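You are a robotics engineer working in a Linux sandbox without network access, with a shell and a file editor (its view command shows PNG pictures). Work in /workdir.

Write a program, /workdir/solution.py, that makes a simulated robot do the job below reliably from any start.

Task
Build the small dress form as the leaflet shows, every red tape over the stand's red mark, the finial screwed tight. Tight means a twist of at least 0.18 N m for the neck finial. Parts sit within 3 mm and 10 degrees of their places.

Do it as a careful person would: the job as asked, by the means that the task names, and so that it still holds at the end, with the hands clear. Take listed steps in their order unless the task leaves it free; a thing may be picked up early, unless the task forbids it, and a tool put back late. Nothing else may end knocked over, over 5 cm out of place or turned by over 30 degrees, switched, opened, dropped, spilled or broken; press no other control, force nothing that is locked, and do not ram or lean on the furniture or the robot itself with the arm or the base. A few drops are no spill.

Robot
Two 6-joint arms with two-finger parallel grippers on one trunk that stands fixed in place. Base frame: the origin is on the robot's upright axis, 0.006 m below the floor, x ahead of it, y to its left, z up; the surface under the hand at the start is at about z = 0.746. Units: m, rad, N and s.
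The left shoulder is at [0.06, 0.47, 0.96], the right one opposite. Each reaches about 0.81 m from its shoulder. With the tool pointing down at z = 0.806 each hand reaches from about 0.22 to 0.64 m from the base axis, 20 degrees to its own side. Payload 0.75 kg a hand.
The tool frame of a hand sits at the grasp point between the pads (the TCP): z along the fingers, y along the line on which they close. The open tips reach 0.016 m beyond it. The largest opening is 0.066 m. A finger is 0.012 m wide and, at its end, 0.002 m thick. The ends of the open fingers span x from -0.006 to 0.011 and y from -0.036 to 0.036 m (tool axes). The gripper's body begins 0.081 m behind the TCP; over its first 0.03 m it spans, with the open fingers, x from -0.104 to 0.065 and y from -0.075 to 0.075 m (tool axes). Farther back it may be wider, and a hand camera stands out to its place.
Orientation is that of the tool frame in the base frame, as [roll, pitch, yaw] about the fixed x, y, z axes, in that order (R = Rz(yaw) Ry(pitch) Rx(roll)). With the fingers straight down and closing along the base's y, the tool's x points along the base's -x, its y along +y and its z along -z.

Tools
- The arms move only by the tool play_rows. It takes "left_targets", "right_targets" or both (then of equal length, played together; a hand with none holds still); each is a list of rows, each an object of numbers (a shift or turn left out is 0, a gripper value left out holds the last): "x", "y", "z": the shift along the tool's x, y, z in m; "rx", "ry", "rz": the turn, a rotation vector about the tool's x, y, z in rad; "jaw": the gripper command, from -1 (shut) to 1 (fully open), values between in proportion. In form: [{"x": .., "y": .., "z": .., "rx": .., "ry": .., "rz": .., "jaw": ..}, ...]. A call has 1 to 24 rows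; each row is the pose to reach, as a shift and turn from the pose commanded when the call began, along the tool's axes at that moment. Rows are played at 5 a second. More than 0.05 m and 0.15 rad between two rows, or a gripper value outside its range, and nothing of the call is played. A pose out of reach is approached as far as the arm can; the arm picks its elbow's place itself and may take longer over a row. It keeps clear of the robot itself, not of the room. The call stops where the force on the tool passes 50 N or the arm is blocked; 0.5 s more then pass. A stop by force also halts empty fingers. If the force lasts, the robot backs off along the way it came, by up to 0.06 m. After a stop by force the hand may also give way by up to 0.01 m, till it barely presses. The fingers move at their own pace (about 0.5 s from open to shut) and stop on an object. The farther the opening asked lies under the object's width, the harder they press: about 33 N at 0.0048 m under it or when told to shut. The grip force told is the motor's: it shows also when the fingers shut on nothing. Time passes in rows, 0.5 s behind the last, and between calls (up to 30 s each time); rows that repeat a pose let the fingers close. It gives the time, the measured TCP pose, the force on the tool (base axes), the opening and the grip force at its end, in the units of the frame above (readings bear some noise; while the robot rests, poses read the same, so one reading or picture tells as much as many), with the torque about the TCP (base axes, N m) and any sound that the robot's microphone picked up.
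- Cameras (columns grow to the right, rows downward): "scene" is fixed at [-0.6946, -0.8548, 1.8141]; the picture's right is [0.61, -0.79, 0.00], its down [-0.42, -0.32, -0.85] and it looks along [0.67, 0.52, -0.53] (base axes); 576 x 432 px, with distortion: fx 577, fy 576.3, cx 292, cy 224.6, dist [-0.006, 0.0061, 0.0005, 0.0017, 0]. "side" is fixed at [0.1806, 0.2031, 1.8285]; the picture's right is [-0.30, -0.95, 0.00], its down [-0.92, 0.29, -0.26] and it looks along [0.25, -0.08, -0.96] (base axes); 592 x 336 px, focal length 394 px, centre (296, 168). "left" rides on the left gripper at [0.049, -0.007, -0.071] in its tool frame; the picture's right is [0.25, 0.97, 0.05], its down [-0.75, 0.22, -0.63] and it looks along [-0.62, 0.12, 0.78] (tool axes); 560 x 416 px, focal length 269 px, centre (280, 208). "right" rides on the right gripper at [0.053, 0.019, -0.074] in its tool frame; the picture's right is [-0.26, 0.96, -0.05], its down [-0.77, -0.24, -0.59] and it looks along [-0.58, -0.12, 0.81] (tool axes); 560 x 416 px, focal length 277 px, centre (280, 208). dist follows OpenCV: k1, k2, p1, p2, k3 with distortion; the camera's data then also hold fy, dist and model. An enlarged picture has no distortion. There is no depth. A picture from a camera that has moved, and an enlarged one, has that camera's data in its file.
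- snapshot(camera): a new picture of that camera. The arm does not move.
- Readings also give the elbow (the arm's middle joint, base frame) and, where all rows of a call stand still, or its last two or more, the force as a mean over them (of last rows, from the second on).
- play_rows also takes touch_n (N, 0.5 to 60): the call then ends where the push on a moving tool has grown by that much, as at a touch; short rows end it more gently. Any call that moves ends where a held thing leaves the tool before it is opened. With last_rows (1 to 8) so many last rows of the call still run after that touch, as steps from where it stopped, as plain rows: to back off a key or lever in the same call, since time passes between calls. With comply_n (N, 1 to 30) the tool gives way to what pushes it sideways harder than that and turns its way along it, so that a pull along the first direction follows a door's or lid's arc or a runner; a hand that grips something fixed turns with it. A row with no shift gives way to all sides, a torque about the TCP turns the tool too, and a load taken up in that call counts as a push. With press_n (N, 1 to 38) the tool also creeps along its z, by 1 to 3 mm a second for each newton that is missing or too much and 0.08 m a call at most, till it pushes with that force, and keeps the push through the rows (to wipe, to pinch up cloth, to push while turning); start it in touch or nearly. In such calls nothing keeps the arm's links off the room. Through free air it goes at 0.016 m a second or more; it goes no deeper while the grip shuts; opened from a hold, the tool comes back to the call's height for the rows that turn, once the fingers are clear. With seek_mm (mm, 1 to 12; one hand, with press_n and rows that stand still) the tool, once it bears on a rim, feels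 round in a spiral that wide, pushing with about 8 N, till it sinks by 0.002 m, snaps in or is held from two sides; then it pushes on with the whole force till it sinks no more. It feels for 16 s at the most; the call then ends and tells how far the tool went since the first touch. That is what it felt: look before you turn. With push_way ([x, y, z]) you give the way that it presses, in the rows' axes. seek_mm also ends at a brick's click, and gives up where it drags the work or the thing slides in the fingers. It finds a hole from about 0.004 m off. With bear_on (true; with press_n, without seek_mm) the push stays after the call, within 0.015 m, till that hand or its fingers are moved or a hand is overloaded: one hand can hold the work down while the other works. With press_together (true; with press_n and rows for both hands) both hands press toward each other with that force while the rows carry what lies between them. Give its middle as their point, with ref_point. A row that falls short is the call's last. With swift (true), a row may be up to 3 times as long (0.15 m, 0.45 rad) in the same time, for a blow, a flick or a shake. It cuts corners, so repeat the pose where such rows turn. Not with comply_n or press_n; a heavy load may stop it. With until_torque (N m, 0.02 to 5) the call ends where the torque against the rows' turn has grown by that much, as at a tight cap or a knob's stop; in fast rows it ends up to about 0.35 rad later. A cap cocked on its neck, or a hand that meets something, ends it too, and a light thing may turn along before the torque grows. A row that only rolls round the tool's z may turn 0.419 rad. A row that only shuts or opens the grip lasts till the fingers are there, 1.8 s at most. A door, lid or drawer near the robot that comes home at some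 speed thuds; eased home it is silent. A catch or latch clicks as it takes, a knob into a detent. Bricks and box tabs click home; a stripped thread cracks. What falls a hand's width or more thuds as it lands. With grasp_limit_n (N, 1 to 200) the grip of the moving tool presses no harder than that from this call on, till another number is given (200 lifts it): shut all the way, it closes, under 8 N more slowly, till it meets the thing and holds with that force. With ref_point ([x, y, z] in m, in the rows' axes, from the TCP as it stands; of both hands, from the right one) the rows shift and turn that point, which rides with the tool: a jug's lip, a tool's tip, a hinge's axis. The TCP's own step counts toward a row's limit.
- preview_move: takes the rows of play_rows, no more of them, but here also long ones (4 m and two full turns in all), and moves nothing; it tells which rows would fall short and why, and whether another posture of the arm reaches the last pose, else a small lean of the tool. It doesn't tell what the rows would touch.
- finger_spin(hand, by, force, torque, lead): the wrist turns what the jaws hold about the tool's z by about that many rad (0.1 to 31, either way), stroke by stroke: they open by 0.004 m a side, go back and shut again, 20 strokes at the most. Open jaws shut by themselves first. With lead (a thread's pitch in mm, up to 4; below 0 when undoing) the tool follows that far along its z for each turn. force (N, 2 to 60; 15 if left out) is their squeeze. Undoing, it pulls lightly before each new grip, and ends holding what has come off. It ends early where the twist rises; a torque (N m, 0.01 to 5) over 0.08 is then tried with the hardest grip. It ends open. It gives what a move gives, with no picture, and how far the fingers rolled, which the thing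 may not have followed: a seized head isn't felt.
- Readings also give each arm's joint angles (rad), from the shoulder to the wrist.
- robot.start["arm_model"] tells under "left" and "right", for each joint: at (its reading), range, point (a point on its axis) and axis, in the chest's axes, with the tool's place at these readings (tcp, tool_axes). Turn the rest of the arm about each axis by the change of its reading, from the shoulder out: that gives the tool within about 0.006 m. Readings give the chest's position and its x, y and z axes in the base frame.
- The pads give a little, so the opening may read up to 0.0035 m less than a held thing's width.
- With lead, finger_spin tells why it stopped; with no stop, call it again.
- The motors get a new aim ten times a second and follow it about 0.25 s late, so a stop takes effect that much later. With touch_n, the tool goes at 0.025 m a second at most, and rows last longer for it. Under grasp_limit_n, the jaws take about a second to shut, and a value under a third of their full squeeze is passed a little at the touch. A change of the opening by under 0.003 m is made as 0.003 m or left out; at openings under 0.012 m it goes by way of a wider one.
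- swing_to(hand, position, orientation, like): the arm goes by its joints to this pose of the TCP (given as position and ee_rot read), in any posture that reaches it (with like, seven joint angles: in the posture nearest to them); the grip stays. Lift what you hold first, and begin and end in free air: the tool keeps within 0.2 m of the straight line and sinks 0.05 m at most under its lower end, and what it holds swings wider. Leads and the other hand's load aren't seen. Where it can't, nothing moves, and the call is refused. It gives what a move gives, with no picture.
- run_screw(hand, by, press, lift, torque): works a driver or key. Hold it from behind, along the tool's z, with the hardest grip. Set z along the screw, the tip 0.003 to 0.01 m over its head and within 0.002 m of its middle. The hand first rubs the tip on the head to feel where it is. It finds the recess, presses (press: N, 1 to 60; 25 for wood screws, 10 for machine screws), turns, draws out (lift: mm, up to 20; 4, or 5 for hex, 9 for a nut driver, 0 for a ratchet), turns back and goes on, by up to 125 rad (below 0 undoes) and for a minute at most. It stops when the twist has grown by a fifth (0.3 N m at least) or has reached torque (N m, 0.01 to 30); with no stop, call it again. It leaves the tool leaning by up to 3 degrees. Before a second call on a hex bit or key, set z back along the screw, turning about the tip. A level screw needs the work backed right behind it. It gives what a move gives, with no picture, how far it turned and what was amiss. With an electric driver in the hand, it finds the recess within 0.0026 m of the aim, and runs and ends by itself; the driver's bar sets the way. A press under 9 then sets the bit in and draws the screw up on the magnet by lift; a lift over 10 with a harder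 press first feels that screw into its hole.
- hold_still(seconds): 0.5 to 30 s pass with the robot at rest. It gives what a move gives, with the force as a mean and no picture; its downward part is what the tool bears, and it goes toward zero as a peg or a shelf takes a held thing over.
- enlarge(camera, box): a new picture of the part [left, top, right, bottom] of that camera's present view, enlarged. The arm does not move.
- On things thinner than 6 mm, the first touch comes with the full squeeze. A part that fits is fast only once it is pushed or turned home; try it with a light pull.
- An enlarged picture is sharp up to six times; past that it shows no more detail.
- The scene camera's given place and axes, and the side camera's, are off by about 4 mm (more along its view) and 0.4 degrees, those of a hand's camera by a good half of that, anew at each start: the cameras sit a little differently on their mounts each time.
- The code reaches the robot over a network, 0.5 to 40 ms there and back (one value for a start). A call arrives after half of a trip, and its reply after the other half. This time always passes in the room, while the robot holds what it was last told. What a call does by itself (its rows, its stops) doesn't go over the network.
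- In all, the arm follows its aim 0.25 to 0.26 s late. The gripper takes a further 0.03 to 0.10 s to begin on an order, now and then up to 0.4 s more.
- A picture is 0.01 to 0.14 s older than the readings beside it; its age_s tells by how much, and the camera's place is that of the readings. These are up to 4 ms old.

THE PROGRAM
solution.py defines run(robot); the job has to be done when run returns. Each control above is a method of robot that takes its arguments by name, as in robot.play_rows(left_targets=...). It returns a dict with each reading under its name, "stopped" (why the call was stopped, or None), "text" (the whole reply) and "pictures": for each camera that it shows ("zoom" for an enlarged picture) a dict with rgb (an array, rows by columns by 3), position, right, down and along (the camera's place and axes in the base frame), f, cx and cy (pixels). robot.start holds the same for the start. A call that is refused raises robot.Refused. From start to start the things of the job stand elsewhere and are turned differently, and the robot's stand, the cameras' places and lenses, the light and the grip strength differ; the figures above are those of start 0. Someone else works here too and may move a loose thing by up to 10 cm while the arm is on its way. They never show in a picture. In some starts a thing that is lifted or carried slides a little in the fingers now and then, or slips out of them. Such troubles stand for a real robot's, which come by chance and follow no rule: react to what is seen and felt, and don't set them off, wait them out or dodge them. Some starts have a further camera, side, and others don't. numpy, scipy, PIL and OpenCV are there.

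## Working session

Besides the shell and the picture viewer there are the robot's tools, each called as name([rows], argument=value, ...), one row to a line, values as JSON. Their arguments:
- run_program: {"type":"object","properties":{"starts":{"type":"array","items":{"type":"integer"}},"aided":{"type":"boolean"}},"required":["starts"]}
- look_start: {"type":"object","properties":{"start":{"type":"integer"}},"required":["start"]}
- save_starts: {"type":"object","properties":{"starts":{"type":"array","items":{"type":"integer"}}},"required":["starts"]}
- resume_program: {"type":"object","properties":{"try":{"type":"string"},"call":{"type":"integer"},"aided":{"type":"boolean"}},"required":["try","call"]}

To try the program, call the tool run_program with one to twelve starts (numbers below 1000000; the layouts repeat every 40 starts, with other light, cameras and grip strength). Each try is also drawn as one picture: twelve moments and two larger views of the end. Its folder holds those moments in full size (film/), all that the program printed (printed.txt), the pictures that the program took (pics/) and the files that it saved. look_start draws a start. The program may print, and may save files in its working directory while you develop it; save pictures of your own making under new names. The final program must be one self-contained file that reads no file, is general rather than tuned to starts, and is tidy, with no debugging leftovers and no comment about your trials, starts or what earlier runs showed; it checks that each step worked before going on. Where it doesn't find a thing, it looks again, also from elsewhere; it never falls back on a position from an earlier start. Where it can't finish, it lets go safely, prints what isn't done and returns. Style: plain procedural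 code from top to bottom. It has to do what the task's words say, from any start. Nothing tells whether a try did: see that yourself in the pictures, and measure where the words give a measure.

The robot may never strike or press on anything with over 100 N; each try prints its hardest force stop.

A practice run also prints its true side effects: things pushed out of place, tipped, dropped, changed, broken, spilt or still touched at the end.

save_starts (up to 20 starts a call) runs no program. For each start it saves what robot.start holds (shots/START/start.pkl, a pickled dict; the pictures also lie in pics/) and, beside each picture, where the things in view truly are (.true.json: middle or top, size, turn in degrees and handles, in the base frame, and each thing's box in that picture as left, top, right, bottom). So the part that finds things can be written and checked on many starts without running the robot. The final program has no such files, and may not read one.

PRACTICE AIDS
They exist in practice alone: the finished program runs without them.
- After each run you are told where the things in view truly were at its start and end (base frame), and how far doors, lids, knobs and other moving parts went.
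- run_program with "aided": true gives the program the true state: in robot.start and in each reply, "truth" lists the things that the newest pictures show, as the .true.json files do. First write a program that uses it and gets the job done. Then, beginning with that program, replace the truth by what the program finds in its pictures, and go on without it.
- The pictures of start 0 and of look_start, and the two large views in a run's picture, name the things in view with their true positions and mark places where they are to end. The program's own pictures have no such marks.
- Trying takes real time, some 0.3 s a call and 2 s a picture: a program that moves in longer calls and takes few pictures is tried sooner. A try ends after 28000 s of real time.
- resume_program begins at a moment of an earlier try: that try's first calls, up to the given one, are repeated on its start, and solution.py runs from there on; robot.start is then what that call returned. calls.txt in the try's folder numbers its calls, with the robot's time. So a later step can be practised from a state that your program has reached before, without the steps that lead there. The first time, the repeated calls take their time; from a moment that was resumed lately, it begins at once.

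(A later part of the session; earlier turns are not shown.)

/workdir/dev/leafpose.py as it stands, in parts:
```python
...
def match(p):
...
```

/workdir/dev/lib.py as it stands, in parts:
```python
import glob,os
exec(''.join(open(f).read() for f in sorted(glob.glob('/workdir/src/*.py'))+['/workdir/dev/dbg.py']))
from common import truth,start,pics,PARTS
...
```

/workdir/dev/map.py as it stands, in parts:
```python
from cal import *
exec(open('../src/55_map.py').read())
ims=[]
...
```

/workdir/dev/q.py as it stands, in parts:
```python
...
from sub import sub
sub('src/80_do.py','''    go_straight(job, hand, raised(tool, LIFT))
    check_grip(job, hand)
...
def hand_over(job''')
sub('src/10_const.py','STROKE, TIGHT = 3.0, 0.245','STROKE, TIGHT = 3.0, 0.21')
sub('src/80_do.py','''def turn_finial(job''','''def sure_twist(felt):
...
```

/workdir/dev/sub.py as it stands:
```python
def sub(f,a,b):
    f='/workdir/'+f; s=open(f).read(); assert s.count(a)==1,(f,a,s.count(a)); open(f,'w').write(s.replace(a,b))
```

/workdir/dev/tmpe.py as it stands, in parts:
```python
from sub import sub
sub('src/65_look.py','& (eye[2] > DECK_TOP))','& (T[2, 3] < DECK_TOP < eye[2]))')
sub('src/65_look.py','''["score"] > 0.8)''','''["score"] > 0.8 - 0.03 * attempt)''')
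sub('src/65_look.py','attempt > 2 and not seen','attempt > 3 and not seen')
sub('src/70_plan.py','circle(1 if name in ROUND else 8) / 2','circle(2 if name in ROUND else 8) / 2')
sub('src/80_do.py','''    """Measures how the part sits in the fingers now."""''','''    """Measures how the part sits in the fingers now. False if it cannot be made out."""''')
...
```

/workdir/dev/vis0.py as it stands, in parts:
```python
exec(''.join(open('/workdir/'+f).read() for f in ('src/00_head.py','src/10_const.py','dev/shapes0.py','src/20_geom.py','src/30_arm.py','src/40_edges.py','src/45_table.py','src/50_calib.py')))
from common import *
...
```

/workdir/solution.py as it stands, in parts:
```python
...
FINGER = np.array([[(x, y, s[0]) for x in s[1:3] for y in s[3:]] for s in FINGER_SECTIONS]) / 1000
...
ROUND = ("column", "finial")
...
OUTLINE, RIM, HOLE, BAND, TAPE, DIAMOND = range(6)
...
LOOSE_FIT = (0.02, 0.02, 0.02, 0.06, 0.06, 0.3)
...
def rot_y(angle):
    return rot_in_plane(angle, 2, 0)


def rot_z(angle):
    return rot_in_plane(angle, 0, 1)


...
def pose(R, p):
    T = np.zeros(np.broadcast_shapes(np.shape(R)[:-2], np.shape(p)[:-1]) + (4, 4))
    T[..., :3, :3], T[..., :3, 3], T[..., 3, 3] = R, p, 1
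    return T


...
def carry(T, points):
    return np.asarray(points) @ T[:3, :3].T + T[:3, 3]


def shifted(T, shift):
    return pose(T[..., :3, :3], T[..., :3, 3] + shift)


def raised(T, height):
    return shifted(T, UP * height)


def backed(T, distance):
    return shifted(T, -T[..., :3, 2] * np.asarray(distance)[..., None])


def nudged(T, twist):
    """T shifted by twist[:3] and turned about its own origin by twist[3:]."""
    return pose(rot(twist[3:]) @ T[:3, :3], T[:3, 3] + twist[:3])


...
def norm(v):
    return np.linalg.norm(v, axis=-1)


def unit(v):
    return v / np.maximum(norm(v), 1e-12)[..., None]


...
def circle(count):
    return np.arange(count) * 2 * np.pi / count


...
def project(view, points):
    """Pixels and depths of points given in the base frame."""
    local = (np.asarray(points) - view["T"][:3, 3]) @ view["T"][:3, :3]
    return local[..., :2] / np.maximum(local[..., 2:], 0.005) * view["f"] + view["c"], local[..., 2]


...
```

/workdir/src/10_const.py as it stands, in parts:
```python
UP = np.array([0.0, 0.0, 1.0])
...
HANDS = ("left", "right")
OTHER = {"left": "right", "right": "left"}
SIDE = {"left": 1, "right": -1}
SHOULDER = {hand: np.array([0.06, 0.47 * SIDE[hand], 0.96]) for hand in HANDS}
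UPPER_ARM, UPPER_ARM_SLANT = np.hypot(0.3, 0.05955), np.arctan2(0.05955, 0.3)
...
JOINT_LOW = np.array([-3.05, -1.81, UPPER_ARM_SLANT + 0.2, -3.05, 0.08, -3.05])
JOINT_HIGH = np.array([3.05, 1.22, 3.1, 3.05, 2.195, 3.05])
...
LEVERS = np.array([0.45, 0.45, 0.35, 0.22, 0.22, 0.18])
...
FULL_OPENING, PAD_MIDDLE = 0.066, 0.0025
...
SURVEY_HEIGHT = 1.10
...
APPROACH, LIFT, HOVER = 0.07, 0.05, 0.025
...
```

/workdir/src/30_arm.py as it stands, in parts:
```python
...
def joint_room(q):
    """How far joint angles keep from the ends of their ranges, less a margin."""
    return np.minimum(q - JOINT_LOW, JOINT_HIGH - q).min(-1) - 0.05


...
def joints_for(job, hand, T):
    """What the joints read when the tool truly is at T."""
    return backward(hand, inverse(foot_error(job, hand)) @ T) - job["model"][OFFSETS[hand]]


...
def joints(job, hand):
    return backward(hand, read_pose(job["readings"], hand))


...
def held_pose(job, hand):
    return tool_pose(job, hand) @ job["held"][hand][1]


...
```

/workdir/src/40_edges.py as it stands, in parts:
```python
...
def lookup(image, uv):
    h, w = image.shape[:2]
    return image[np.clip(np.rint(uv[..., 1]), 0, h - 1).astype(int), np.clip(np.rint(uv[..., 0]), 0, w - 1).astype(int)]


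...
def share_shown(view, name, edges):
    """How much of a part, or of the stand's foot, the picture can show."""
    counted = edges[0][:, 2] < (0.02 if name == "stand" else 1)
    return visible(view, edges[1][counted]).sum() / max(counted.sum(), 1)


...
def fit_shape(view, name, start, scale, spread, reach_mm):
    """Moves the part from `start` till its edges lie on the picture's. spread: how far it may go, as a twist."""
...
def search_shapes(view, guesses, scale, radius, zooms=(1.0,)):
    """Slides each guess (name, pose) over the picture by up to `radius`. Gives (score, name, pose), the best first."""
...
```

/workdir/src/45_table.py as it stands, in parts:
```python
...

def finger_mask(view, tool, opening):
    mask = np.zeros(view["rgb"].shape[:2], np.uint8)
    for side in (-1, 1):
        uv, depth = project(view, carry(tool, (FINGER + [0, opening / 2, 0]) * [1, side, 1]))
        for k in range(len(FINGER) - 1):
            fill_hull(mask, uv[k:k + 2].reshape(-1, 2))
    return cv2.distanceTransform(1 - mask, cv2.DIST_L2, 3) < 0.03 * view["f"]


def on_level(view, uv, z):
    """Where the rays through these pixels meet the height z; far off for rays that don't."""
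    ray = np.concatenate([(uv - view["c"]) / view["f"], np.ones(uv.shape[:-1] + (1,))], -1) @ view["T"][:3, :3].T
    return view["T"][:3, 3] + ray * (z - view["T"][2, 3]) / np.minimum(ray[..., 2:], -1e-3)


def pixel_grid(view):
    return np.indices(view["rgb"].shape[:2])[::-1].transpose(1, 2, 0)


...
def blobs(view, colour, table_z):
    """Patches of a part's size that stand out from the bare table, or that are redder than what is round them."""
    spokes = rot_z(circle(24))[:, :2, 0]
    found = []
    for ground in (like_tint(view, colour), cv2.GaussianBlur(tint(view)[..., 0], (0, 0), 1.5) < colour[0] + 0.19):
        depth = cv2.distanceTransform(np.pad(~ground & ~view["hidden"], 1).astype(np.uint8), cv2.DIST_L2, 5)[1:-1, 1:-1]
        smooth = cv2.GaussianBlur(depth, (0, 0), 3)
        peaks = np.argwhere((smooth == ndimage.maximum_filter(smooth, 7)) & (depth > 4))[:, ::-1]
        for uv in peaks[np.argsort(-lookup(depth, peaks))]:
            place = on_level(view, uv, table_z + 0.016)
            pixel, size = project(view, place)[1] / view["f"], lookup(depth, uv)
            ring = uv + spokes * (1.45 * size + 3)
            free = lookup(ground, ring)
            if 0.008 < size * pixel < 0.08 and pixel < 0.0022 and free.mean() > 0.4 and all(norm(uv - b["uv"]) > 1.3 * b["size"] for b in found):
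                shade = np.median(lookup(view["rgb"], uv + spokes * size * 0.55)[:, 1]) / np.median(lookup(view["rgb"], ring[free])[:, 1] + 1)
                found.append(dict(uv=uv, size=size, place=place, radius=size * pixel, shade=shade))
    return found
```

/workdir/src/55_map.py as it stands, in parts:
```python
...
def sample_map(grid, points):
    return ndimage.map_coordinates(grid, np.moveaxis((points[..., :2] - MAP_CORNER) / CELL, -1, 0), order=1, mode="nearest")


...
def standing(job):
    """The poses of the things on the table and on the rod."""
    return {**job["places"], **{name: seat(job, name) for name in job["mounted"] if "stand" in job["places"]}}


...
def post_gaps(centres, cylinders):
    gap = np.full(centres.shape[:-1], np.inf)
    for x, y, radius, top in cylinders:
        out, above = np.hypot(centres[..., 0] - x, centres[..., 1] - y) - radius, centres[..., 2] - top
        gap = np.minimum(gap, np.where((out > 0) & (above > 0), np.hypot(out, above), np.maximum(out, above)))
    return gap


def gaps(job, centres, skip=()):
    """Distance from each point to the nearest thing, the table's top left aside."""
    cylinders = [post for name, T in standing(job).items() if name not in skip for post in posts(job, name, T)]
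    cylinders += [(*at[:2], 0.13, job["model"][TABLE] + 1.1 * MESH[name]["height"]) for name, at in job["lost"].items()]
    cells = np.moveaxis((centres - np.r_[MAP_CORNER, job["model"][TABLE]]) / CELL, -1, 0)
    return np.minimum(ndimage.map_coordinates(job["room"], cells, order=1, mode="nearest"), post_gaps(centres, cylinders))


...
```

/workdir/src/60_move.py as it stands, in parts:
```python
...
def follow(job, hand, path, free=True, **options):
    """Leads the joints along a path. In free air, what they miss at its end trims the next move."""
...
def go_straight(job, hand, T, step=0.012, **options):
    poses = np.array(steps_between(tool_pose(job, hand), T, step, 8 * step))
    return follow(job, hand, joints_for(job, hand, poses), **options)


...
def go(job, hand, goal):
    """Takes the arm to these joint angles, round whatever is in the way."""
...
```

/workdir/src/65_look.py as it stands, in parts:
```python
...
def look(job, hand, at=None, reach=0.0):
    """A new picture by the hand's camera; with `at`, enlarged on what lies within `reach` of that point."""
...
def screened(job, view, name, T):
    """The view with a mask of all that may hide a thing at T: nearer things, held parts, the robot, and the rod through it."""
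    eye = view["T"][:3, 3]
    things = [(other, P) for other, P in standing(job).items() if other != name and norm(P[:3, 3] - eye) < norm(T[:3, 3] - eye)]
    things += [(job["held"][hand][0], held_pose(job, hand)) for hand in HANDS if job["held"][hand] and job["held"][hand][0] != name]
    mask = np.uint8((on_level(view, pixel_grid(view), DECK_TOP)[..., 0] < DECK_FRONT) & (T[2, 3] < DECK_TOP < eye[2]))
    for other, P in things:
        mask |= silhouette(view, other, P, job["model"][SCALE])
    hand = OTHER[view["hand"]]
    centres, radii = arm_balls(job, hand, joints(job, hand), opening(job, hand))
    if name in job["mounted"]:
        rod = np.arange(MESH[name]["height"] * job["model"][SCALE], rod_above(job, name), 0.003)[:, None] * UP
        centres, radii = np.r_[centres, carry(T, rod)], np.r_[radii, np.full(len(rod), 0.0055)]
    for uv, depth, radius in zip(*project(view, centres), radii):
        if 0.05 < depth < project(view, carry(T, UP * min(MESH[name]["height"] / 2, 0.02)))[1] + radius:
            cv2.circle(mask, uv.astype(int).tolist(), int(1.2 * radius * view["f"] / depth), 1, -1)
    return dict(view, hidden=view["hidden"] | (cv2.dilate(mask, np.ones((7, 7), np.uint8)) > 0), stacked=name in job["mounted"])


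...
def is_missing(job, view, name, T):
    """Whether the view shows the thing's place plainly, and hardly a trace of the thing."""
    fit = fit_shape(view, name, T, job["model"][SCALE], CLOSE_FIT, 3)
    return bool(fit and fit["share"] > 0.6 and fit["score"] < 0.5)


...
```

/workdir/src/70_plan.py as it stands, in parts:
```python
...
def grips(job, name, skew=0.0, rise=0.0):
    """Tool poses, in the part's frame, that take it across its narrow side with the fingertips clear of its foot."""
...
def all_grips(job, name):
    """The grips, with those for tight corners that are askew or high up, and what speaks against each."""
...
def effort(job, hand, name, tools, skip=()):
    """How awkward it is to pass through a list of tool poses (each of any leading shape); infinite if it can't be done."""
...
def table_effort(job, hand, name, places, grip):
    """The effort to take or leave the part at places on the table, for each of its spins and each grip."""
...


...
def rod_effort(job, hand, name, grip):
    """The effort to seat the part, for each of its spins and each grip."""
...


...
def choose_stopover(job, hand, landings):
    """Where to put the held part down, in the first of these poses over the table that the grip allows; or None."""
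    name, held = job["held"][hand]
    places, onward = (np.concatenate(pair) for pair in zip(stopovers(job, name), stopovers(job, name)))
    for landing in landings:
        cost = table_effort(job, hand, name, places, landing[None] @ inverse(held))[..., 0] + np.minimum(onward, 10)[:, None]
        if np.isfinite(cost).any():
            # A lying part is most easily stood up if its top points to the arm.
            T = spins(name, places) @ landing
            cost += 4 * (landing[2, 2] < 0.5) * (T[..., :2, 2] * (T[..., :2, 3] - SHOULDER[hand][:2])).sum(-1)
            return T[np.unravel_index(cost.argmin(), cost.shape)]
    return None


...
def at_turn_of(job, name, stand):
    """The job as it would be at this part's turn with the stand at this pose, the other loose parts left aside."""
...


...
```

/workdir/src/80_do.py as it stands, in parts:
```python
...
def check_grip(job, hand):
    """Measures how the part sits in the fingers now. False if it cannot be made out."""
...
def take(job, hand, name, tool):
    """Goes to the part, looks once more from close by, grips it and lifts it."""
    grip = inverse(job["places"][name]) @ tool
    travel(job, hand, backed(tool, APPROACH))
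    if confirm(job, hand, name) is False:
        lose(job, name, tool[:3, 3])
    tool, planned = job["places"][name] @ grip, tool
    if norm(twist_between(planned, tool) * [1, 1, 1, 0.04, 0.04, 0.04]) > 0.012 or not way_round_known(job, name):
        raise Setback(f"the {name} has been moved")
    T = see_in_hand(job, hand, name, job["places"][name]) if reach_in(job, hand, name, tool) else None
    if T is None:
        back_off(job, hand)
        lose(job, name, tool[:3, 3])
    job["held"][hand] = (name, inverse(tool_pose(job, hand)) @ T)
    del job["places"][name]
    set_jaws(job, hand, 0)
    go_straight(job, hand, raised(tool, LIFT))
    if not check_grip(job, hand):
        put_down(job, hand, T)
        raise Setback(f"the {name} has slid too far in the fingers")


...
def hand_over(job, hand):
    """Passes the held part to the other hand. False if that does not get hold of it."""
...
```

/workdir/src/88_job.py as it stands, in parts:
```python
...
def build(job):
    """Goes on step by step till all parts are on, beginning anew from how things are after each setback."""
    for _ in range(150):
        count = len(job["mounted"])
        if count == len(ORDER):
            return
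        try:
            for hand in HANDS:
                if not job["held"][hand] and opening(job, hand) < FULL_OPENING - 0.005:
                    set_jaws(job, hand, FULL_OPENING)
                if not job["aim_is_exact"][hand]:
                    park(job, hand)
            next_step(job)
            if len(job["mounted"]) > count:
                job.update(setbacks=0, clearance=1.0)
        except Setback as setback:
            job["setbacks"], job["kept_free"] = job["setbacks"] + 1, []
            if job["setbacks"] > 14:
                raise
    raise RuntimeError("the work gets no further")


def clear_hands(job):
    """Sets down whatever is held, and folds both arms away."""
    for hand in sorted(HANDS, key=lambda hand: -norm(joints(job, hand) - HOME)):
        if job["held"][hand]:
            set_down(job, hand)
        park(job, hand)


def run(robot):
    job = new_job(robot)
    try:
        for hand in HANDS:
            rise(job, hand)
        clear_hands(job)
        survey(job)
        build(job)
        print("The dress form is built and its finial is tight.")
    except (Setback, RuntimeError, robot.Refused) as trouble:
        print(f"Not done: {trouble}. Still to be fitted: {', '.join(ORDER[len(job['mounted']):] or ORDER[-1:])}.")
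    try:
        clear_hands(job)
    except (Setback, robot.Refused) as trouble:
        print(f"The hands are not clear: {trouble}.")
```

```bash
cd /workdir && cp -r src dev/src_bak7 && awk 'length($0)>120 {print FILENAME":"FNR":"$0}' src/*.py | sed 's/^src\///; s/_[a-z]*\.py//'
```

```text
10:15:# A joint's aim has to lead it by SAG, and by FRICTION more in the way it is to move; the second rows count per m of reach.
10:20:# The gripper in its tool frame, in mm. A finger is given by sections (z, x from, x to, y from, y to) outward of its pad.
10:21:FINGER_SECTIONS = [(17, -4, 11, 0, 3), (-35, -19, 25, 1, 24), (-44, -22, 31, 2, 28), (-53, -20, 26, 2, 28), (-72, -14, 22, 3, 28)]
10:25:FINGER_BALLS = np.array([(-2, 1, 14, 2), (9, 1, 14, 2), (-3, 5, 1, 6), (10, 5, 1, 6), (-5, 8, -14, 9), (12, 8, -14, 9), (-7, 12, -30, 12),
10:29:                      + [(35, 0, -85, 9), (-48, 0, -120, 14), (-8, 0, -117, 32), (0, 0, -158, 33), (0, 0, -200, 38)]) / 1000
10:33:# What is calibrated, in one vector: each arm's joint offsets, camera mount and foot, the table's height, the parts' scale.
10:47:SURVEY = [(0.22, 0.40, 0, 95), (0.33, 0.30, 0, 75), (0.33, 0.36, -90, 85), (0.36, 0.17, -150, 100), (0.34, 0.10, -30, 80),
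15:5:    "stand": dict(rows=[(0, 60), (6.9, 60), (8, 59.5), (16, 18), (20, 17.5), (20.1, 4), (235.5, 4), (240.5, 2.5), (240.6, 2.9),
15:9:                (30, 39.9, 24.3, 28.2), (37.5, 38.1, 23.8, 26.9), (45, 36.1, 23.3, 25.3)], power=2.3, hole=4.4, band=19.9),
15:10:    "waist": dict(rows=[(0, 36.1, 23.3, 25.4), (5.9, 33.6, 22.4, 23.4), (11.7, 30.8, 21.4, 21.1), (17.6, 28.4, 20.3, 19.3),
15:14:                 (21.7, 35, 28.8, 22.4), (27.1, 35.3, 27.4, 22.8), (32.6, 35.8, 25.5, 22.9), (38, 37.1, 23.9, 23)], power=2.3,
30:33:    lean = np.arctan2(norm(w[..., :2]), w[..., 2]) - np.arctan2(FOREARM * np.sin(bend), UPPER_ARM + FOREARM * np.cos(bend))
30:35:    return np.stack([way * heading, lean - UPPER_ARM_SLANT, bend + UPPER_ARM_SLANT, way * np.arctan2(W[..., 1, 2], W[..., 0, 2]),
40:80:    return (uv[..., 0] >= border) & (uv[..., 1] >= border) & (uv[..., 0] <= w - 1 - border) & (uv[..., 1] <= h - 1 - border)
40:133:    outer = (kinds != OUTLINE) | (lookup(silhouette(view, name, T, scale), uv + 2 * normals) == 0) | ~inside(view, uv, 3)
40:156:        profile = profile + cv2.remap(view["rgb"], at.astype(np.float32), None, cv2.INTER_LINEAR, borderMode=cv2.BORDER_REPLICATE) / 3
40:169:    outline = np.sqrt(((0.3 + 0.7 * glare) * brighter) ** 2 + np.minimum(redder, 0.3 * redder) ** 2 * 4 + (0.5 * bluer) ** 2)
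40:216:    return dict(name=name, T=T, info=info, score=match[kinds != TAPE].mean(), share=share_shown(view, name, edges), scale=scale,
40:223:    light = np.log(cv2.GaussianBlur(small, (0, 0), 0.6) + 25) @ np.float32([[0.12, 1, 0], [0.12, -1, -0.5], [0.12, 0, 0.5]])
45:74:            if 0.008 < size * pixel < 0.08 and pixel < 0.0022 and free.mean() > 0.4 and all(norm(uv - b["uv"]) > 1.3 * b["size"] for b in found):
45:75:                shade = np.median(lookup(view["rgb"], uv + spokes * size * 0.55)[:, 1]) / np.median(lookup(view["rgb"], ring[free])[:, 1] + 1)
50:14:    doubt[:3, :3] += np.eye(3) * (0.0001 + 0.0004 * norm(local[:3, 3])) ** 2 + np.outer(local[:3, 3], local[:3, 3]) * 0.006 ** 2
50:16:    return dict(hand=view["hand"], q=view["q"], name=fit["name"], local=pose(local[:3, :3], local[:3, 3] / fit["scale"]),
50:29:    places = np.array([np.median([sighted_pose(job, s)[:2, 3] for s in sightings if s["spot"] == spot], 0) for spot in spots])
55:9:    return ndimage.map_coordinates(grid, np.moveaxis((points[..., :2] - MAP_CORNER) / CELL, -1, 0), order=1, mode="nearest")
55:44:        zone = (sample_map(beside * 1.0, on_level(view, pixel_grid(view), z)) > 0.5) & ~view["hidden"] & (view["rgb"][..., 1] > 80)
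55:120:    return np.minimum(ndimage.map_coordinates(job["room"], cells, order=1, mode="nearest"), post_gaps(centres, cylinders))
55:130:    """How far the arm, with what it holds, would keep from things and the other arm, for joint angles of any leading shape."""
55:132:    others, sizes = arm_balls(job, OTHER[hand], joints(job, OTHER[hand]), opening(job, OTHER[hand]), job["held"][OTHER[hand]])
60:91:        tries = np.clip(way[-1] + unit(job["random"].normal(size=(60, 6))) * size / LEVERS, JOINT_LOW + 0.06, JOINT_HIGH - 0.06)
60:97:    """Corners of a short way to the goal that keeps off everything, or None. Ways are checked only when they are the shortest."""
60:100:    stops = [backward(hand, raised(backed(tools, back), up)) for back in (0, 0.06, 0.14) for up in (0.03, 0.1, 0.2, 0.3)]
60:139:    job["readings"] = job["robot"].swing_to(hand=hand, position=aim[:3, 3].tolist(), like=np.insert(HOME, 2, 0).tolist(),
60:161:    goals = np.array([nudged(T, np.r_[UP * (SURVEY_HEIGHT - 0.02 - T[2, 3]), outward * lean]) for lean in np.arange(0, 0.8, 0.05)])
60:162:    go_straight(job, hand, goals[np.argmax(joint_room(joints_for(job, hand, goals)) > 0)], 0.02, free=False, jaws=FULL_OPENING)
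65:31:        picture = job["robot"].enlarge(camera=hand, box=np.r_[uv - half, uv + half].astype(int).tolist())["pictures"]["zoom"]
65:36:    """The view with a mask of all that may hide a thing at T: nearer things, held parts, the robot, and the rod through it."""
65:38:    things = [(other, P) for other, P in standing(job).items() if other != name and norm(P[:3, 3] - eye) < norm(T[:3, 3] - eye)]
65:39:    things += [(job["held"][hand][0], held_pose(job, hand)) for hand in HANDS if job["held"][hand] and job["held"][hand][0] != name]
65:51:    return dict(view, hidden=view["hidden"] | (cv2.dilate(mask, np.ones((7, 7), np.uint8)) > 0), stacked=name in job["mounted"])
65:55:    """The guess (name, pose) that fits best within `radius` of its place, if it fits well and that share of it shows."""
65:58:    fits = [fit_shape(view, name, T, scale, LOOSE_FIT, 2.5) for _, name, T in search_shapes(view, guesses, scale, radius, zooms)[:5]]
65:122:    """The poses in which a thing is searched for: upright at first, after the survey also on its side and upside down."""
65:127:        axes += [R @ rot_y(tilt) @ rot_z(roll) for R in rot_z(circle(24)) for tilt in np.radians([78, 91, 104]) for roll in rolls]
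65:142:            close = look(job, hand, blob["place"], 0.085 if blob["shade"] < 0.9 and radius > 0.022 else 0.058 if radius > 0.02 else 0.04)
65:183:        cost = 0.3 * norm((q - joints(job, hand)) * LEVERS) + 3 * norm(eye - target) - 2 * ray @ -facing + abs(ray[:, 2] + 0.8) + blocked + 2 * stale
65:200:    interest = 1 + 3.0 * (gaps(job, cells) < 0) if near is None else 0.03 + np.exp(-(norm(cells[:, :2] - near[:2]) / 0.12) ** 2)
65:246:    return norm(np.cross(fit["T"][:3, 3] - T[:3, 3], unit(T[:3, 3] - view["T"][:3, 3]))) > 0.009 if fit else is_missing(job, view, "stand", T)
65:250:    """Whether the part is seen on its seat: from where the hand is, or else from elsewhere. The stand may have crept."""
70:15:    back = np.where(np.sin(GRIP_DIPS) > 0.8, np.maximum(reach_down - height, 0) / np.sin(GRIP_DIPS), 0.01 if rise else 0.005)
70:21:            found.append(backed(pose(R, closing * (across.max() + across.min()) / 2 + z[:, None] * UP - PAD_MIDDLE * R[..., 0]), back))
70:26:    """Grips from all round, across the part's narrow side or by a block's top and bottom, and what speaks against each."""
70:38:    """For each of the given grips, what speaks against each toppled grip for the other hand; and which of these stand it up."""
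70:45:        gap[k, upright] = (norm(centres[upright, :, None] - carry(T, balls[:, :3])) - radii - radii[:, None]).min((1, 2))
70:57:    kinds = [(grips(job, name, skew, rise), abs(skew) * (1 if name == "neck" else 3) + 1.5 * bool(rise)) for rise in rises for skew in skews]
70:58:    return np.concatenate([grip for grip, _ in kinds]), np.concatenate([np.full(len(grip), cost) for grip, cost in kinds])
70:66:    """How awkward it is to pass through a list of tool poses (each of any leading shape); infinite if it can't be done."""
70:74:        crowded = np.where(ease.min((-1, -2)) > job["clearance"], 0.1 * np.exp(1 - np.maximum(ease, 0)).sum(-1).max(-1), np.inf)
70:125:    places = pose(rot_z(circle(1 if name in ROUND else 12) + rng.uniform(0, 1, (len(spots), 1))), spots[:, None]).reshape(-1, 4, 4)
70:159:        cost = table_effort(job, hand, name, places, landing[None] @ inverse(held))[..., 0] + np.minimum(onward, 10)[:, None]
70:177:    cost = effort(job, hand, name, [giving, backed(giving, APPROACH)])[:, None] + drawback + SIDE[OTHER[hand]] * taking[..., 1, 2]
70:206:    crept = {hand: shifted(stand, unit((stand[:3, 3] - SHOULDER[hand]) * [1, 1, 0]) * drift * job["clearance"]) for hand in HANDS}
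70:207:    return sum(min(rod_effort(at_turn_of(job, name, crept[hand]), hand, name, grips(job, name)).min() for hand in HANDS) ** 2
70:212:    return any(np.isfinite(table_effort(job, hand, name, place, all_grips(job, name)[0] if awkward else grips(job, name))).any()
70:218:    return {name for name, T in job["places"].items() for crept in shifted(stand, rot_z(circle(4))[..., 0] * drift * job["clearance"])
70:231:    return {name for name, T in job["places"].items() if name != "stand" and (post_gaps(centres, posts(job, name, T)) - radii).min() < 0.012}
70:235:    """For the stand's poses along a slide: the effort, hand, hold low on the rod, and swept balls of the easiest way to do it."""
70:243:            cost += effort(dict(job, places={"stand": way[k]}), hand, "stand", [backed(tools[k], d) for d in (APPROACH, APPROACH / 2, 0)]) / 2
70:251:    """A short slide after which all parts can be put on the stand: hand, hold, goal, the space it needs and the parts in that."""
70:278:            space += [(*c[:2], r, 1.0) for step in centres for c, r in zip(step, radii) if c[2] - r < stand[2, 3] + 0.06]
80:81:    """Aims the held part at a height over its goal, and lower while it lags without bearing on anything. Gives the height reached."""
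80:115:    if not check_grip(job, hand) or not go(job, other, joints_for(job, other, backed(held_pose(job, hand) @ grip, 1.3 * APPROACH))):
80:132:    """Stands the held part on a free spot, or else lays it there. One that lay toppled may have to change hands first."""
80:136:    if name in job["toppled"] and choose_stopover(job, hand, upright) is None and (hand_over(job, hand) or hand_over(job, hand)):
80:161:        others = sorted(set(job["places"]) - {name, "stand"}, key=lambda other: norm(job["places"][other][:3, 3] - place[:3, 3]))
80:247:    """Dips the held part round the expected place of the rod's tip till it sinks on. Gives the goal that goes with that."""
80:264:    """Works the held block on from the rod's round tip to its square, shifting and turning it a little while it sticks."""
80:318:    """Turns the gripped finial clockwise by one stroke, in small steps where it resists. Gives the twists felt beyond `free`."""
80:336:    """Presses the stand's foot onto the table with the shut fingertips, so that it cannot turn, unless they are there already."""
80:348:        if not follow(job, hand, [joints_for(job, hand, raised(T, -depth))], free=False) or job["readings"][hand + "_ft_force"][2] > 13:
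80:353:    """Sets the held finial on the stud and turns it till it is tight. Where the pads slip, a little less twist will do."""
88:9:        robot=robot, readings=start, random=np.random.default_rng(0), lens={hand: start["pictures"][hand] for hand in HANDS},
88:36:    if must_slide or held != name or held in job["toppled"] or np.isinf(rod_effort(job, hand, name, inverse(T)[None]).min()):
```

```bash
cd /workdir && cat > /tmp/e.py <<'E'
import sys; sys.path.insert(0,'dev')
from sub import sub
f='src/10_const.py'
sub(f,'(-53, -20, 26, 2, 28), (-72,','(-53, -20, 26, 2, 28),\n                   (-72,')
sub(f,''' (-7, 12, -30, 12),
                         (13, 12, -30, 12),''','''
                         (-7, 12, -30, 12), (13, 12, -30, 12),''')
f='src/30_arm.py'
sub(f,'''    return np.stack([way * heading, lean - UPPER_ARM_SLANT, bend + UPPER_ARM_SLANT, way * np.arctan2(W[..., 1, 2], W[..., 0, 2]),
                     np.arccos(np.clip(W[..., 2, 2], -1, 1)), way * np.arctan2(W[..., 2, 1], -W[..., 2, 0])], -1)''',
'''    twist, roll = np.arctan2(W[..., 1, 2], W[..., 0, 2]), np.arctan2(W[..., 2, 1], -W[..., 2, 0])
    flex = np.arccos(np.clip(W[..., 2, 2], -1, 1))
    return np.stack([way * heading, lean - UPPER_ARM_SLANT, bend + UPPER_ARM_SLANT, way * twist, flex, way * roll], -1)''')
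f='src/40_edges.py'
sub(f,'''        profile = profile + cv2.remap(''','''        profile += cv2.remap(''')
sub(f,'''    return dict(name=name, T=T, info=info, score=match[kinds != TAPE].mean(), share=share_shown(view, name, edges), scale=scale,
                edges=(points, normals, target, kinds, match))''','''    score = match[kinds != TAPE].mean()
    return dict(name=name, T=T, scale=scale, info=info, score=score, share=share_shown(view, name, edges))''')
f='src/45_table.py'
sub(f,'''            if 0.008 < size * pixel < 0.08 and pixel < 0.0022 and free.mean() > 0.4 and all(norm(uv - b["uv"]) > 1.3 * b["size"] for b in found):
                shade = np.median(lookup(view["rgb"], uv + spokes * size * 0.55)[:, 1]) / np.median(lookup(view["rgb"], ring[free])[:, 1] + 1)
''','''            new = all(norm(uv - blob["uv"]) > 1.3 * blob["size"] for blob in found)
            if new and 0.008 < size * pixel < 0.08 and pixel < 0.0022 and free.mean() > 0.4:
                shade = np.median(lookup(green, uv + spokes * size * 0.55)) / np.median(lookup(green, ring[free]) + 1)
''')
sub(f,'''    spokes = rot_z(circle(24))[:, :2, 0]
''','''    spokes, green = rot_z(circle(24))[:, :2, 0], view["rgb"][..., 1]
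''')
f='src/50_calib.py'
sub(f,'''    doubt[:3, :3] += np.eye(3) * (0.0001 + 0.0004 * norm(local[:3, 3])) ** 2 + np.outer(local[:3, 3], local[:3, 3]) * 0.006 ** 2
    doubt[3:, 3:] += np.eye(3) * 0.01 ** 2 + np.outer(local[:3, 2], local[:3, 2])
''','''    axis, sight = local[:3, 2], local[:3, 3]
    doubt[:3, :3] += np.eye(3) * (0.0001 + 0.0004 * norm(sight)) ** 2 + np.outer(sight, sight) * 0.006 ** 2
    doubt[3:, 3:] += np.eye(3) * 0.01 ** 2 + np.outer(axis, axis)
''')
f='src/55_map.py'
sub(f,'''        zone = (sample_map(beside * 1.0, on_level(view, pixel_grid(view), z)) > 0.5) & ~view["hidden"] & (view["rgb"][..., 1] > 80)
''','''        zone = sample_map(beside * 1.0, on_level(view, pixel_grid(view), z)) > 0.5
        zone &= ~view["hidden"] & (view["rgb"][..., 1] > 80)
''')
f='src/60_move.py'
sub(f,'''or None. Ways are checked only when they are the shortest."""''','''or None."""''')
sub(f,'''    goals = np.array([nudged(T, np.r_[UP * (SURVEY_HEIGHT - 0.02 - T[2, 3]), outward * lean]) for lean in np.arange(0, 0.8, 0.05)])
    go_straight(job, hand, goals[np.argmax(joint_room(joints_for(job, hand, goals)) > 0)], 0.02, free=False, jaws=FULL_OPENING)''',
'''    lift = UP * (SURVEY_HEIGHT - 0.02 - T[2, 3])
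    goals = np.array([nudged(T, np.r_[lift, outward * lean]) for lean in np.arange(0, 0.8, 0.05)])
    in_reach = joint_room(joints_for(job, hand, goals)) > 0
    go_straight(job, hand, goals[in_reach.argmax()], 0.02, free=False, jaws=FULL_OPENING)''')
sub(f,'''        tries = np.clip(way[-1] + unit(job["random"].normal(size=(60, 6))) * size / LEVERS, JOINT_LOW + 0.06, JOINT_HIGH - 0.06)''',
'''        steps = unit(job["random"].normal(size=(60, 6))) * size / LEVERS
        tries = np.clip(way[-1] + steps, JOINT_LOW + 0.06, JOINT_HIGH - 0.06)''')
f='src/65_look.py'
sub(f,'''    things = [(other, P) for other, P in standing(job).items() if other != name and norm(P[:3, 3] - eye) < norm(T[:3, 3] - eye)]
    things += [(job["held"][hand][0], held_pose(job, hand)) for hand in HANDS if job["held"][hand] and job["held"][hand][0] != name]
''','''    things = {other: P for other, P in standing(job).items() if norm(P[:3, 3] - eye) < norm(T[:3, 3] - eye)}
    things.update({job["held"][hand][0]: held_pose(job, hand) for hand in HANDS if job["held"][hand]})
    things.pop(name, None)
''')
sub(f,'    for other, P in things:\n','    for other, P in things.items():\n')
sub(f,'''    fits = [fit_shape(view, name, T, scale, LOOSE_FIT, 2.5) for _, name, T in search_shapes(view, guesses, scale, radius, zooms)[:5]]''',
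'''    starts = search_shapes(view, guesses, scale, radius, zooms)[:5]
    fits = [fit_shape(view, name, T, scale, LOOSE_FIT, 2.5) for _, name, T in starts]''')
sub(f,'''        axes += [R @ rot_y(tilt) @ rot_z(roll) for R in rot_z(circle(24)) for tilt in np.radians([78, 91, 104]) for roll in rolls]''',
'''        tilts = np.radians([78, 91, 104])
        axes += [R @ rot_y(tilt) @ rot_z(roll) for R in rot_z(circle(24)) for tilt in tilts for roll in rolls]''')
sub(f,'''            close = look(job, hand, blob["place"], 0.085 if blob["shade"] < 0.9 and radius > 0.022 else 0.058 if radius > 0.02 else 0.04)''',
'''            like_stand = blob["shade"] < 0.9 and radius > 0.022
            close = look(job, hand, blob["place"], 0.085 if like_stand else 0.058 if radius > 0.02 else 0.04)''')
sub(f,'''        cost = 0.3 * norm((q - joints(job, hand)) * LEVERS) + 3 * norm(eye - target) - 2 * ray @ -facing + abs(ray[:, 2] + 0.8) + blocked + 2 * stale''',
'''        oblique = 2 * ray @ facing + abs(ray[:, 2] + 0.8)
        cost = 0.3 * norm((q - joints(job, hand)) * LEVERS) + 3 * norm(eye - target) + oblique + blocked + 2 * stale''')
sub(f,'''    interest = 1 + 3.0 * (gaps(job, cells) < 0) if near is None else 0.03 + np.exp(-(norm(cells[:, :2] - near[:2]) / 0.12) ** 2)''',
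'''    if near is None:
        interest = 1 + 3.0 * (gaps(job, cells) < 0)
    else:
        interest = 0.03 + np.exp(-(norm(cells[:, :2] - near[:2]) / 0.12) ** 2)''')
sub(f,'''    return norm(np.cross(fit["T"][:3, 3] - T[:3, 3], unit(T[:3, 3] - view["T"][:3, 3]))) > 0.009 if fit else is_missing(job, view, "stand", T)''',
'''    if fit is None:
        return is_missing(job, view, "stand", T)
    return norm(np.cross(fit["T"][:3, 3] - T[:3, 3], unit(T[:3, 3] - view["T"][:3, 3]))) > 0.009''')
f='src/70_plan.py'
sub(f,'''            found.append(backed(pose(R, closing * (across.max() + across.min()) / 2 + z[:, None] * UP - PAD_MIDDLE * R[..., 0]), back))''',
'''            middle = closing * (across.max() + across.min()) / 2 + z[:, None] * UP
            found.append(backed(pose(R, middle - PAD_MIDDLE * R[..., 0]), back))''')
sub(f,''' + 1.5 * bool(rise)) for rise in rises for skew in skews]''',''' + 1.5 * bool(rise))
             for rise in rises for skew in skews]''')
sub(f,'''        crowded = np.where(ease.min((-1, -2)) > job["clearance"], 0.1 * np.exp(1 - np.maximum(ease, 0)).sum(-1).max(-1), np.inf)
        cost[possible] = np.exp(-room[possible] / 0.1) + crowded''','''        crowded = 0.1 * np.exp(1 - np.maximum(ease, 0)).sum(-1).max(-1)
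        cost[possible] = np.where(ease.min((-1, -2)) > job["clearance"], np.exp(-room[possible] / 0.1) + crowded, np.inf)''')
sub(f,'''    places = pose(rot_z(circle(1 if name in ROUND else 12) + rng.uniform(0, 1, (len(spots), 1))), spots[:, None]).reshape(-1, 4, 4)''',
'''    headings = circle(1 if name in ROUND else 12) + rng.uniform(0, 1, (len(spots), 1))
    places = pose(rot_z(headings), spots[:, None]).reshape(-1, 4, 4)''')
sub(f,'''    cost = effort(job, hand, name, [giving, backed(giving, APPROACH)])[:, None] + drawback + SIDE[OTHER[hand]] * taking[..., 1, 2]
''','''    cost = drawback + SIDE[OTHER[hand]] * taking[..., 1, 2]
    cost += effort(job, hand, name, [giving, backed(giving, APPROACH)])[:, None]
''')
sub(f,'''    crept = {hand: shifted(stand, unit((stand[:3, 3] - SHOULDER[hand]) * [1, 1, 0]) * drift * job["clearance"]) for hand in HANDS}
    return sum(min(rod_effort(at_turn_of(job, name, crept[hand]), hand, name, grips(job, name)).min() for hand in HANDS) ** 2
               for name in names)''','''    efforts = []
    for hand in HANDS:
        crept = shifted(stand, unit((stand[:3, 3] - SHOULDER[hand]) * [1, 1, 0]) * drift * job["clearance"])
        efforts.append([rod_effort(at_turn_of(job, name, crept), hand, name, grips(job, name)).min() for name in names])
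    return (np.min(efforts, 0) ** 2).sum()''')
sub(f,'''    return any(np.isfinite(table_effort(job, hand, name, place, all_grips(job, name)[0] if awkward else grips(job, name))).any()
               for awkward in (False, True) for hand in HANDS)''','''    for awkward in (False, True):
        grip = all_grips(job, name)[0] if awkward else grips(job, name)
        if any(np.isfinite(table_effort(job, hand, name, place, grip)).any() for hand in HANDS):
            return True
    return False''')
sub(f,'''    return {name for name, T in job["places"].items() for crept in shifted(stand, rot_z(circle(4))[..., 0] * drift * job["clearance"])
''','''    drifts = rot_z(circle(4))[..., 0] * drift * job["clearance"]
    return {name for name, T in job["places"].items() for crept in shifted(stand, drifts)
''')
sub(f,'''job["places"].items() if name != "stand" and (post_gaps(''','''job["places"].items()
            if name != "stand" and (post_gaps(''')
sub(f,'''"""For the stand's poses along a slide: the effort, hand, hold low on the rod, and swept balls of the easiest way to do it."""''',
'''"""The easiest way to slide the stand through these poses: effort, hand, hold low on the rod, and swept balls."""''')
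sub(f,'''            cost += effort(dict(job, places={"stand": way[k]}), hand, "stand", [backed(tools[k], d) for d in (APPROACH, APPROACH / 2, 0)]) / 2''',
'''            way_in = [backed(tools[k], distance) for distance in (APPROACH, APPROACH / 2, 0)]
            cost += effort(dict(job, places={"stand": way[k]}), hand, "stand", way_in) / 2''')
sub(f,'''"""A short slide after which all parts can be put on the stand: hand, hold, goal, the space it needs and the parts in that."""''',
'''"""A short slide after which all parts can be put on: hand, hold, goal, the space it needs and the parts in that."""''')
f='src/80_do.py'
sub(f,'''"""Aims the held part at a height over its goal, and lower while it lags without bearing on anything. Gives the height reached."""''',
'''"""Takes the held part to a height over its goal, or till it bears on something. Gives the height reached."""''')
sub(f,'''    if not check_grip(job, hand) or not go(job, other, joints_for(job, other, backed(held_pose(job, hand) @ grip, 1.3 * APPROACH))):
''','''    if not check_grip(job, hand):
        return False
    if not go(job, other, joints_for(job, other, backed(held_pose(job, hand) @ grip, 1.3 * APPROACH))):
''')
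sub(f,'''    if name in job["toppled"] and choose_stopover(job, hand, upright) is None and (hand_over(job, hand) or hand_over(job, hand)):
        hand = OTHER[hand]''','''    if name in job["toppled"] and choose_stopover(job, hand, upright) is None:
        hand = OTHER[hand] if any(hand_over(job, hand) for _ in range(2)) else hand''')
sub(f,'''        others = sorted(set(job["places"]) - {name, "stand"}, key=lambda other: norm(job["places"][other][:3, 3] - place[:3, 3]))
        for other in others:''','''        others = set(job["places"]) - {name, "stand"}
        for other in sorted(others, key=lambda other: norm(job["places"][other][:3, 3] - place[:3, 3])):''')
sub(f,'''"""Turns the gripped finial clockwise by one stroke, in small steps where it resists. Gives the twists felt beyond `free`."""''',
'''"""Turns the finial clockwise by one stroke, in small steps where it resists. Gives the twists felt beyond `free`."""''')
sub(f,'''"""Presses the stand's foot onto the table with the shut fingertips, so that it cannot turn, unless they are there already."""''',
'''"""Sees to it that the shut fingertips press the stand's foot onto the table, so that it cannot turn."""''')
sub(f,'''        if not follow(job, hand, [joints_for(job, hand, raised(T, -depth))], free=False) or job["readings"][hand + "_ft_force"][2] > 13:''',
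'''        stopped = not follow(job, hand, [joints_for(job, hand, raised(T, -depth))], free=False)
        if stopped or job["readings"][hand + "_ft_force"][2] > 13:''')
sub(f,'''"""Sets the held finial on the stud and turns it till it is tight. Where the pads slip, a little less twist will do."""''',
'''"""Sets the held finial on the stud and turns it tight. Repeated stiff strokes need less margin for the readings' noise."""''')
f='src/88_job.py'
sub(f,'        except Setback as setback:\n','        except (Setback, job["robot"].Refused):\n')
sub(f,'''    except (Setback, RuntimeError, robot.Refused) as trouble:''','''    except Exception as trouble:''')
sub(f,'''    try:
        clear_hands(job)
    except (Setback, robot.Refused) as trouble:
        print(f"The hands are not clear: {trouble}.")''','''    for _ in range(4):
        try:
            return clear_hands(job)
        except (Setback, robot.Refused) as trouble:
            print(f"The hands are not clear: {trouble}.")''')
E
python3 /tmp/e.py; awk 'length($0)>128 {print FILENAME":"FNR":"$0}' src/*.py
cat > dev/patch.sed <<'E'
s/share=share_shown(view, name, edges))$/share=share_shown(view, name, edges), edges=(points, normals, target, kinds, match))/
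E
cat > dev/mk.sh <<'E'
#!/bin/bash
cd /workdir; if [ -z "$1" ]; then cat src/*.py > solution.py; else (cat src/*.py | sed -f dev/patch.sed; cat dev/dbg.py dev/hooks.py dev/$1.py) > solution.py; fi; python3 -c "import solution"; rm -rf __pycache__
E
cat dev/mkr.sh; python3 - <<'E'
s=open('/workdir/dev/lib.py').read()
s=s.replace("+['/workdir/dev/dbg.py']))","+['/workdir/dev/dbg.py']).replace('share=share_shown(view, name, edges))','share=share_shown(view, name, edges), edges=(points, normals, target, kinds, match))'))")
open('/workdir/dev/lib.py','w').write(s)
E
dev/mk.sh; python3 - <<'E'
import ast,re,builtins
s=open('/workdir/solution.py').read(); t=ast.parse(s)
names=[n.name for n in t.body if isinstance(n,ast.FunctionDef)]+[x.id for n in t.body if isinstance(n,ast.Assign) for tt in n.targets for x in ast.walk(tt) if isinstance(x,ast.Name)]
print('unused',[n for n in names if len(re.findall(r'\b'+n+r'\b',s))<2])
for f in t.body:
    if isinstance(f,ast.FunctionDef):
        st={x.id for x in ast.walk(f) if isinstance(x,ast.Name) and isinstance(x.ctx,ast.Store)}|{a.arg for x in ast.walk(f) if isinstance(x,ast.arguments) for a in x.args+[x.kwarg] if a}
        ld={x.id for x in ast.walk(f) if isinstance(x,ast.Name) and isinstance(x.ctx,ast.Load)}
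        if st-ld-{'_'}: print(f.name,'unused local',st-ld-{'_'})
        u=ld-st-set(names)-set(dir(builtins))-{'np','cv2','ndimage','dijkstra','Rotation','Setback','add'}
        if u: print(f.name,'undefined',u)
print(re.findall(r'[^\n]\n\n# ----[^\n]*',s), len(re.findall(r'\n\n\n\n',s)))
E
```

```text
#!/bin/bash
# usage: mkr.sh test run [pkl]
cd /workdir; dev/mk.sh $1
python3 -c "
import base64
open('/workdir/solution.py','a').write('\nBLOB=%r\n'%base64.b85encode(open('/workdir/runs/$2/${3:-job.pkl}','rb').read()).decode())"
unused []
finger_mask unused local {'depth'}
run undefined {'trouble'}
[')\n\n# ---------------------------------------------------------------- telling things from the table', 'd\n\n# ---------------------------------------------------------------- calibrating the arms on what they see', ')\n\n# ---------------------------------------------------------------- what is in the way'] 0
```

```bash
cd /workdir && cat > /tmp/e.py <<'E'
import sys,glob; sys.path.insert(0,'dev')
from sub import sub
sub('src/45_table.py','uv, depth = project(view, carry(tool, (FINGER + [0, opening / 2, 0]) * [1, side, 1]))','uv = project(view, carry(tool, (FINGER + [0, jaws / 2, 0]) * [1, side, 1]))[0]')
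sub('src/45_table.py','def finger_mask(view, tool, opening):','def finger_mask(view, tool, jaws):')
for f in sorted(glob.glob('src/*.py')):
    s=open(f).read()
    if s.lstrip('\n').startswith('# -----'): s='\n\n'+s.lstrip('\n')
    open(f,'w').write(s.rstrip('\n')+'\n')
E
python3 /tmp/e.py; dev/mk.sh; wc -l solution.py; grep -nE "DEV|truth|open\(|pickle" solution.py; md5sum solution.py
```

```text
2030 solution.py
b8a3eda580ce52e0eed21bbc26e9cb0a  solution.py
```

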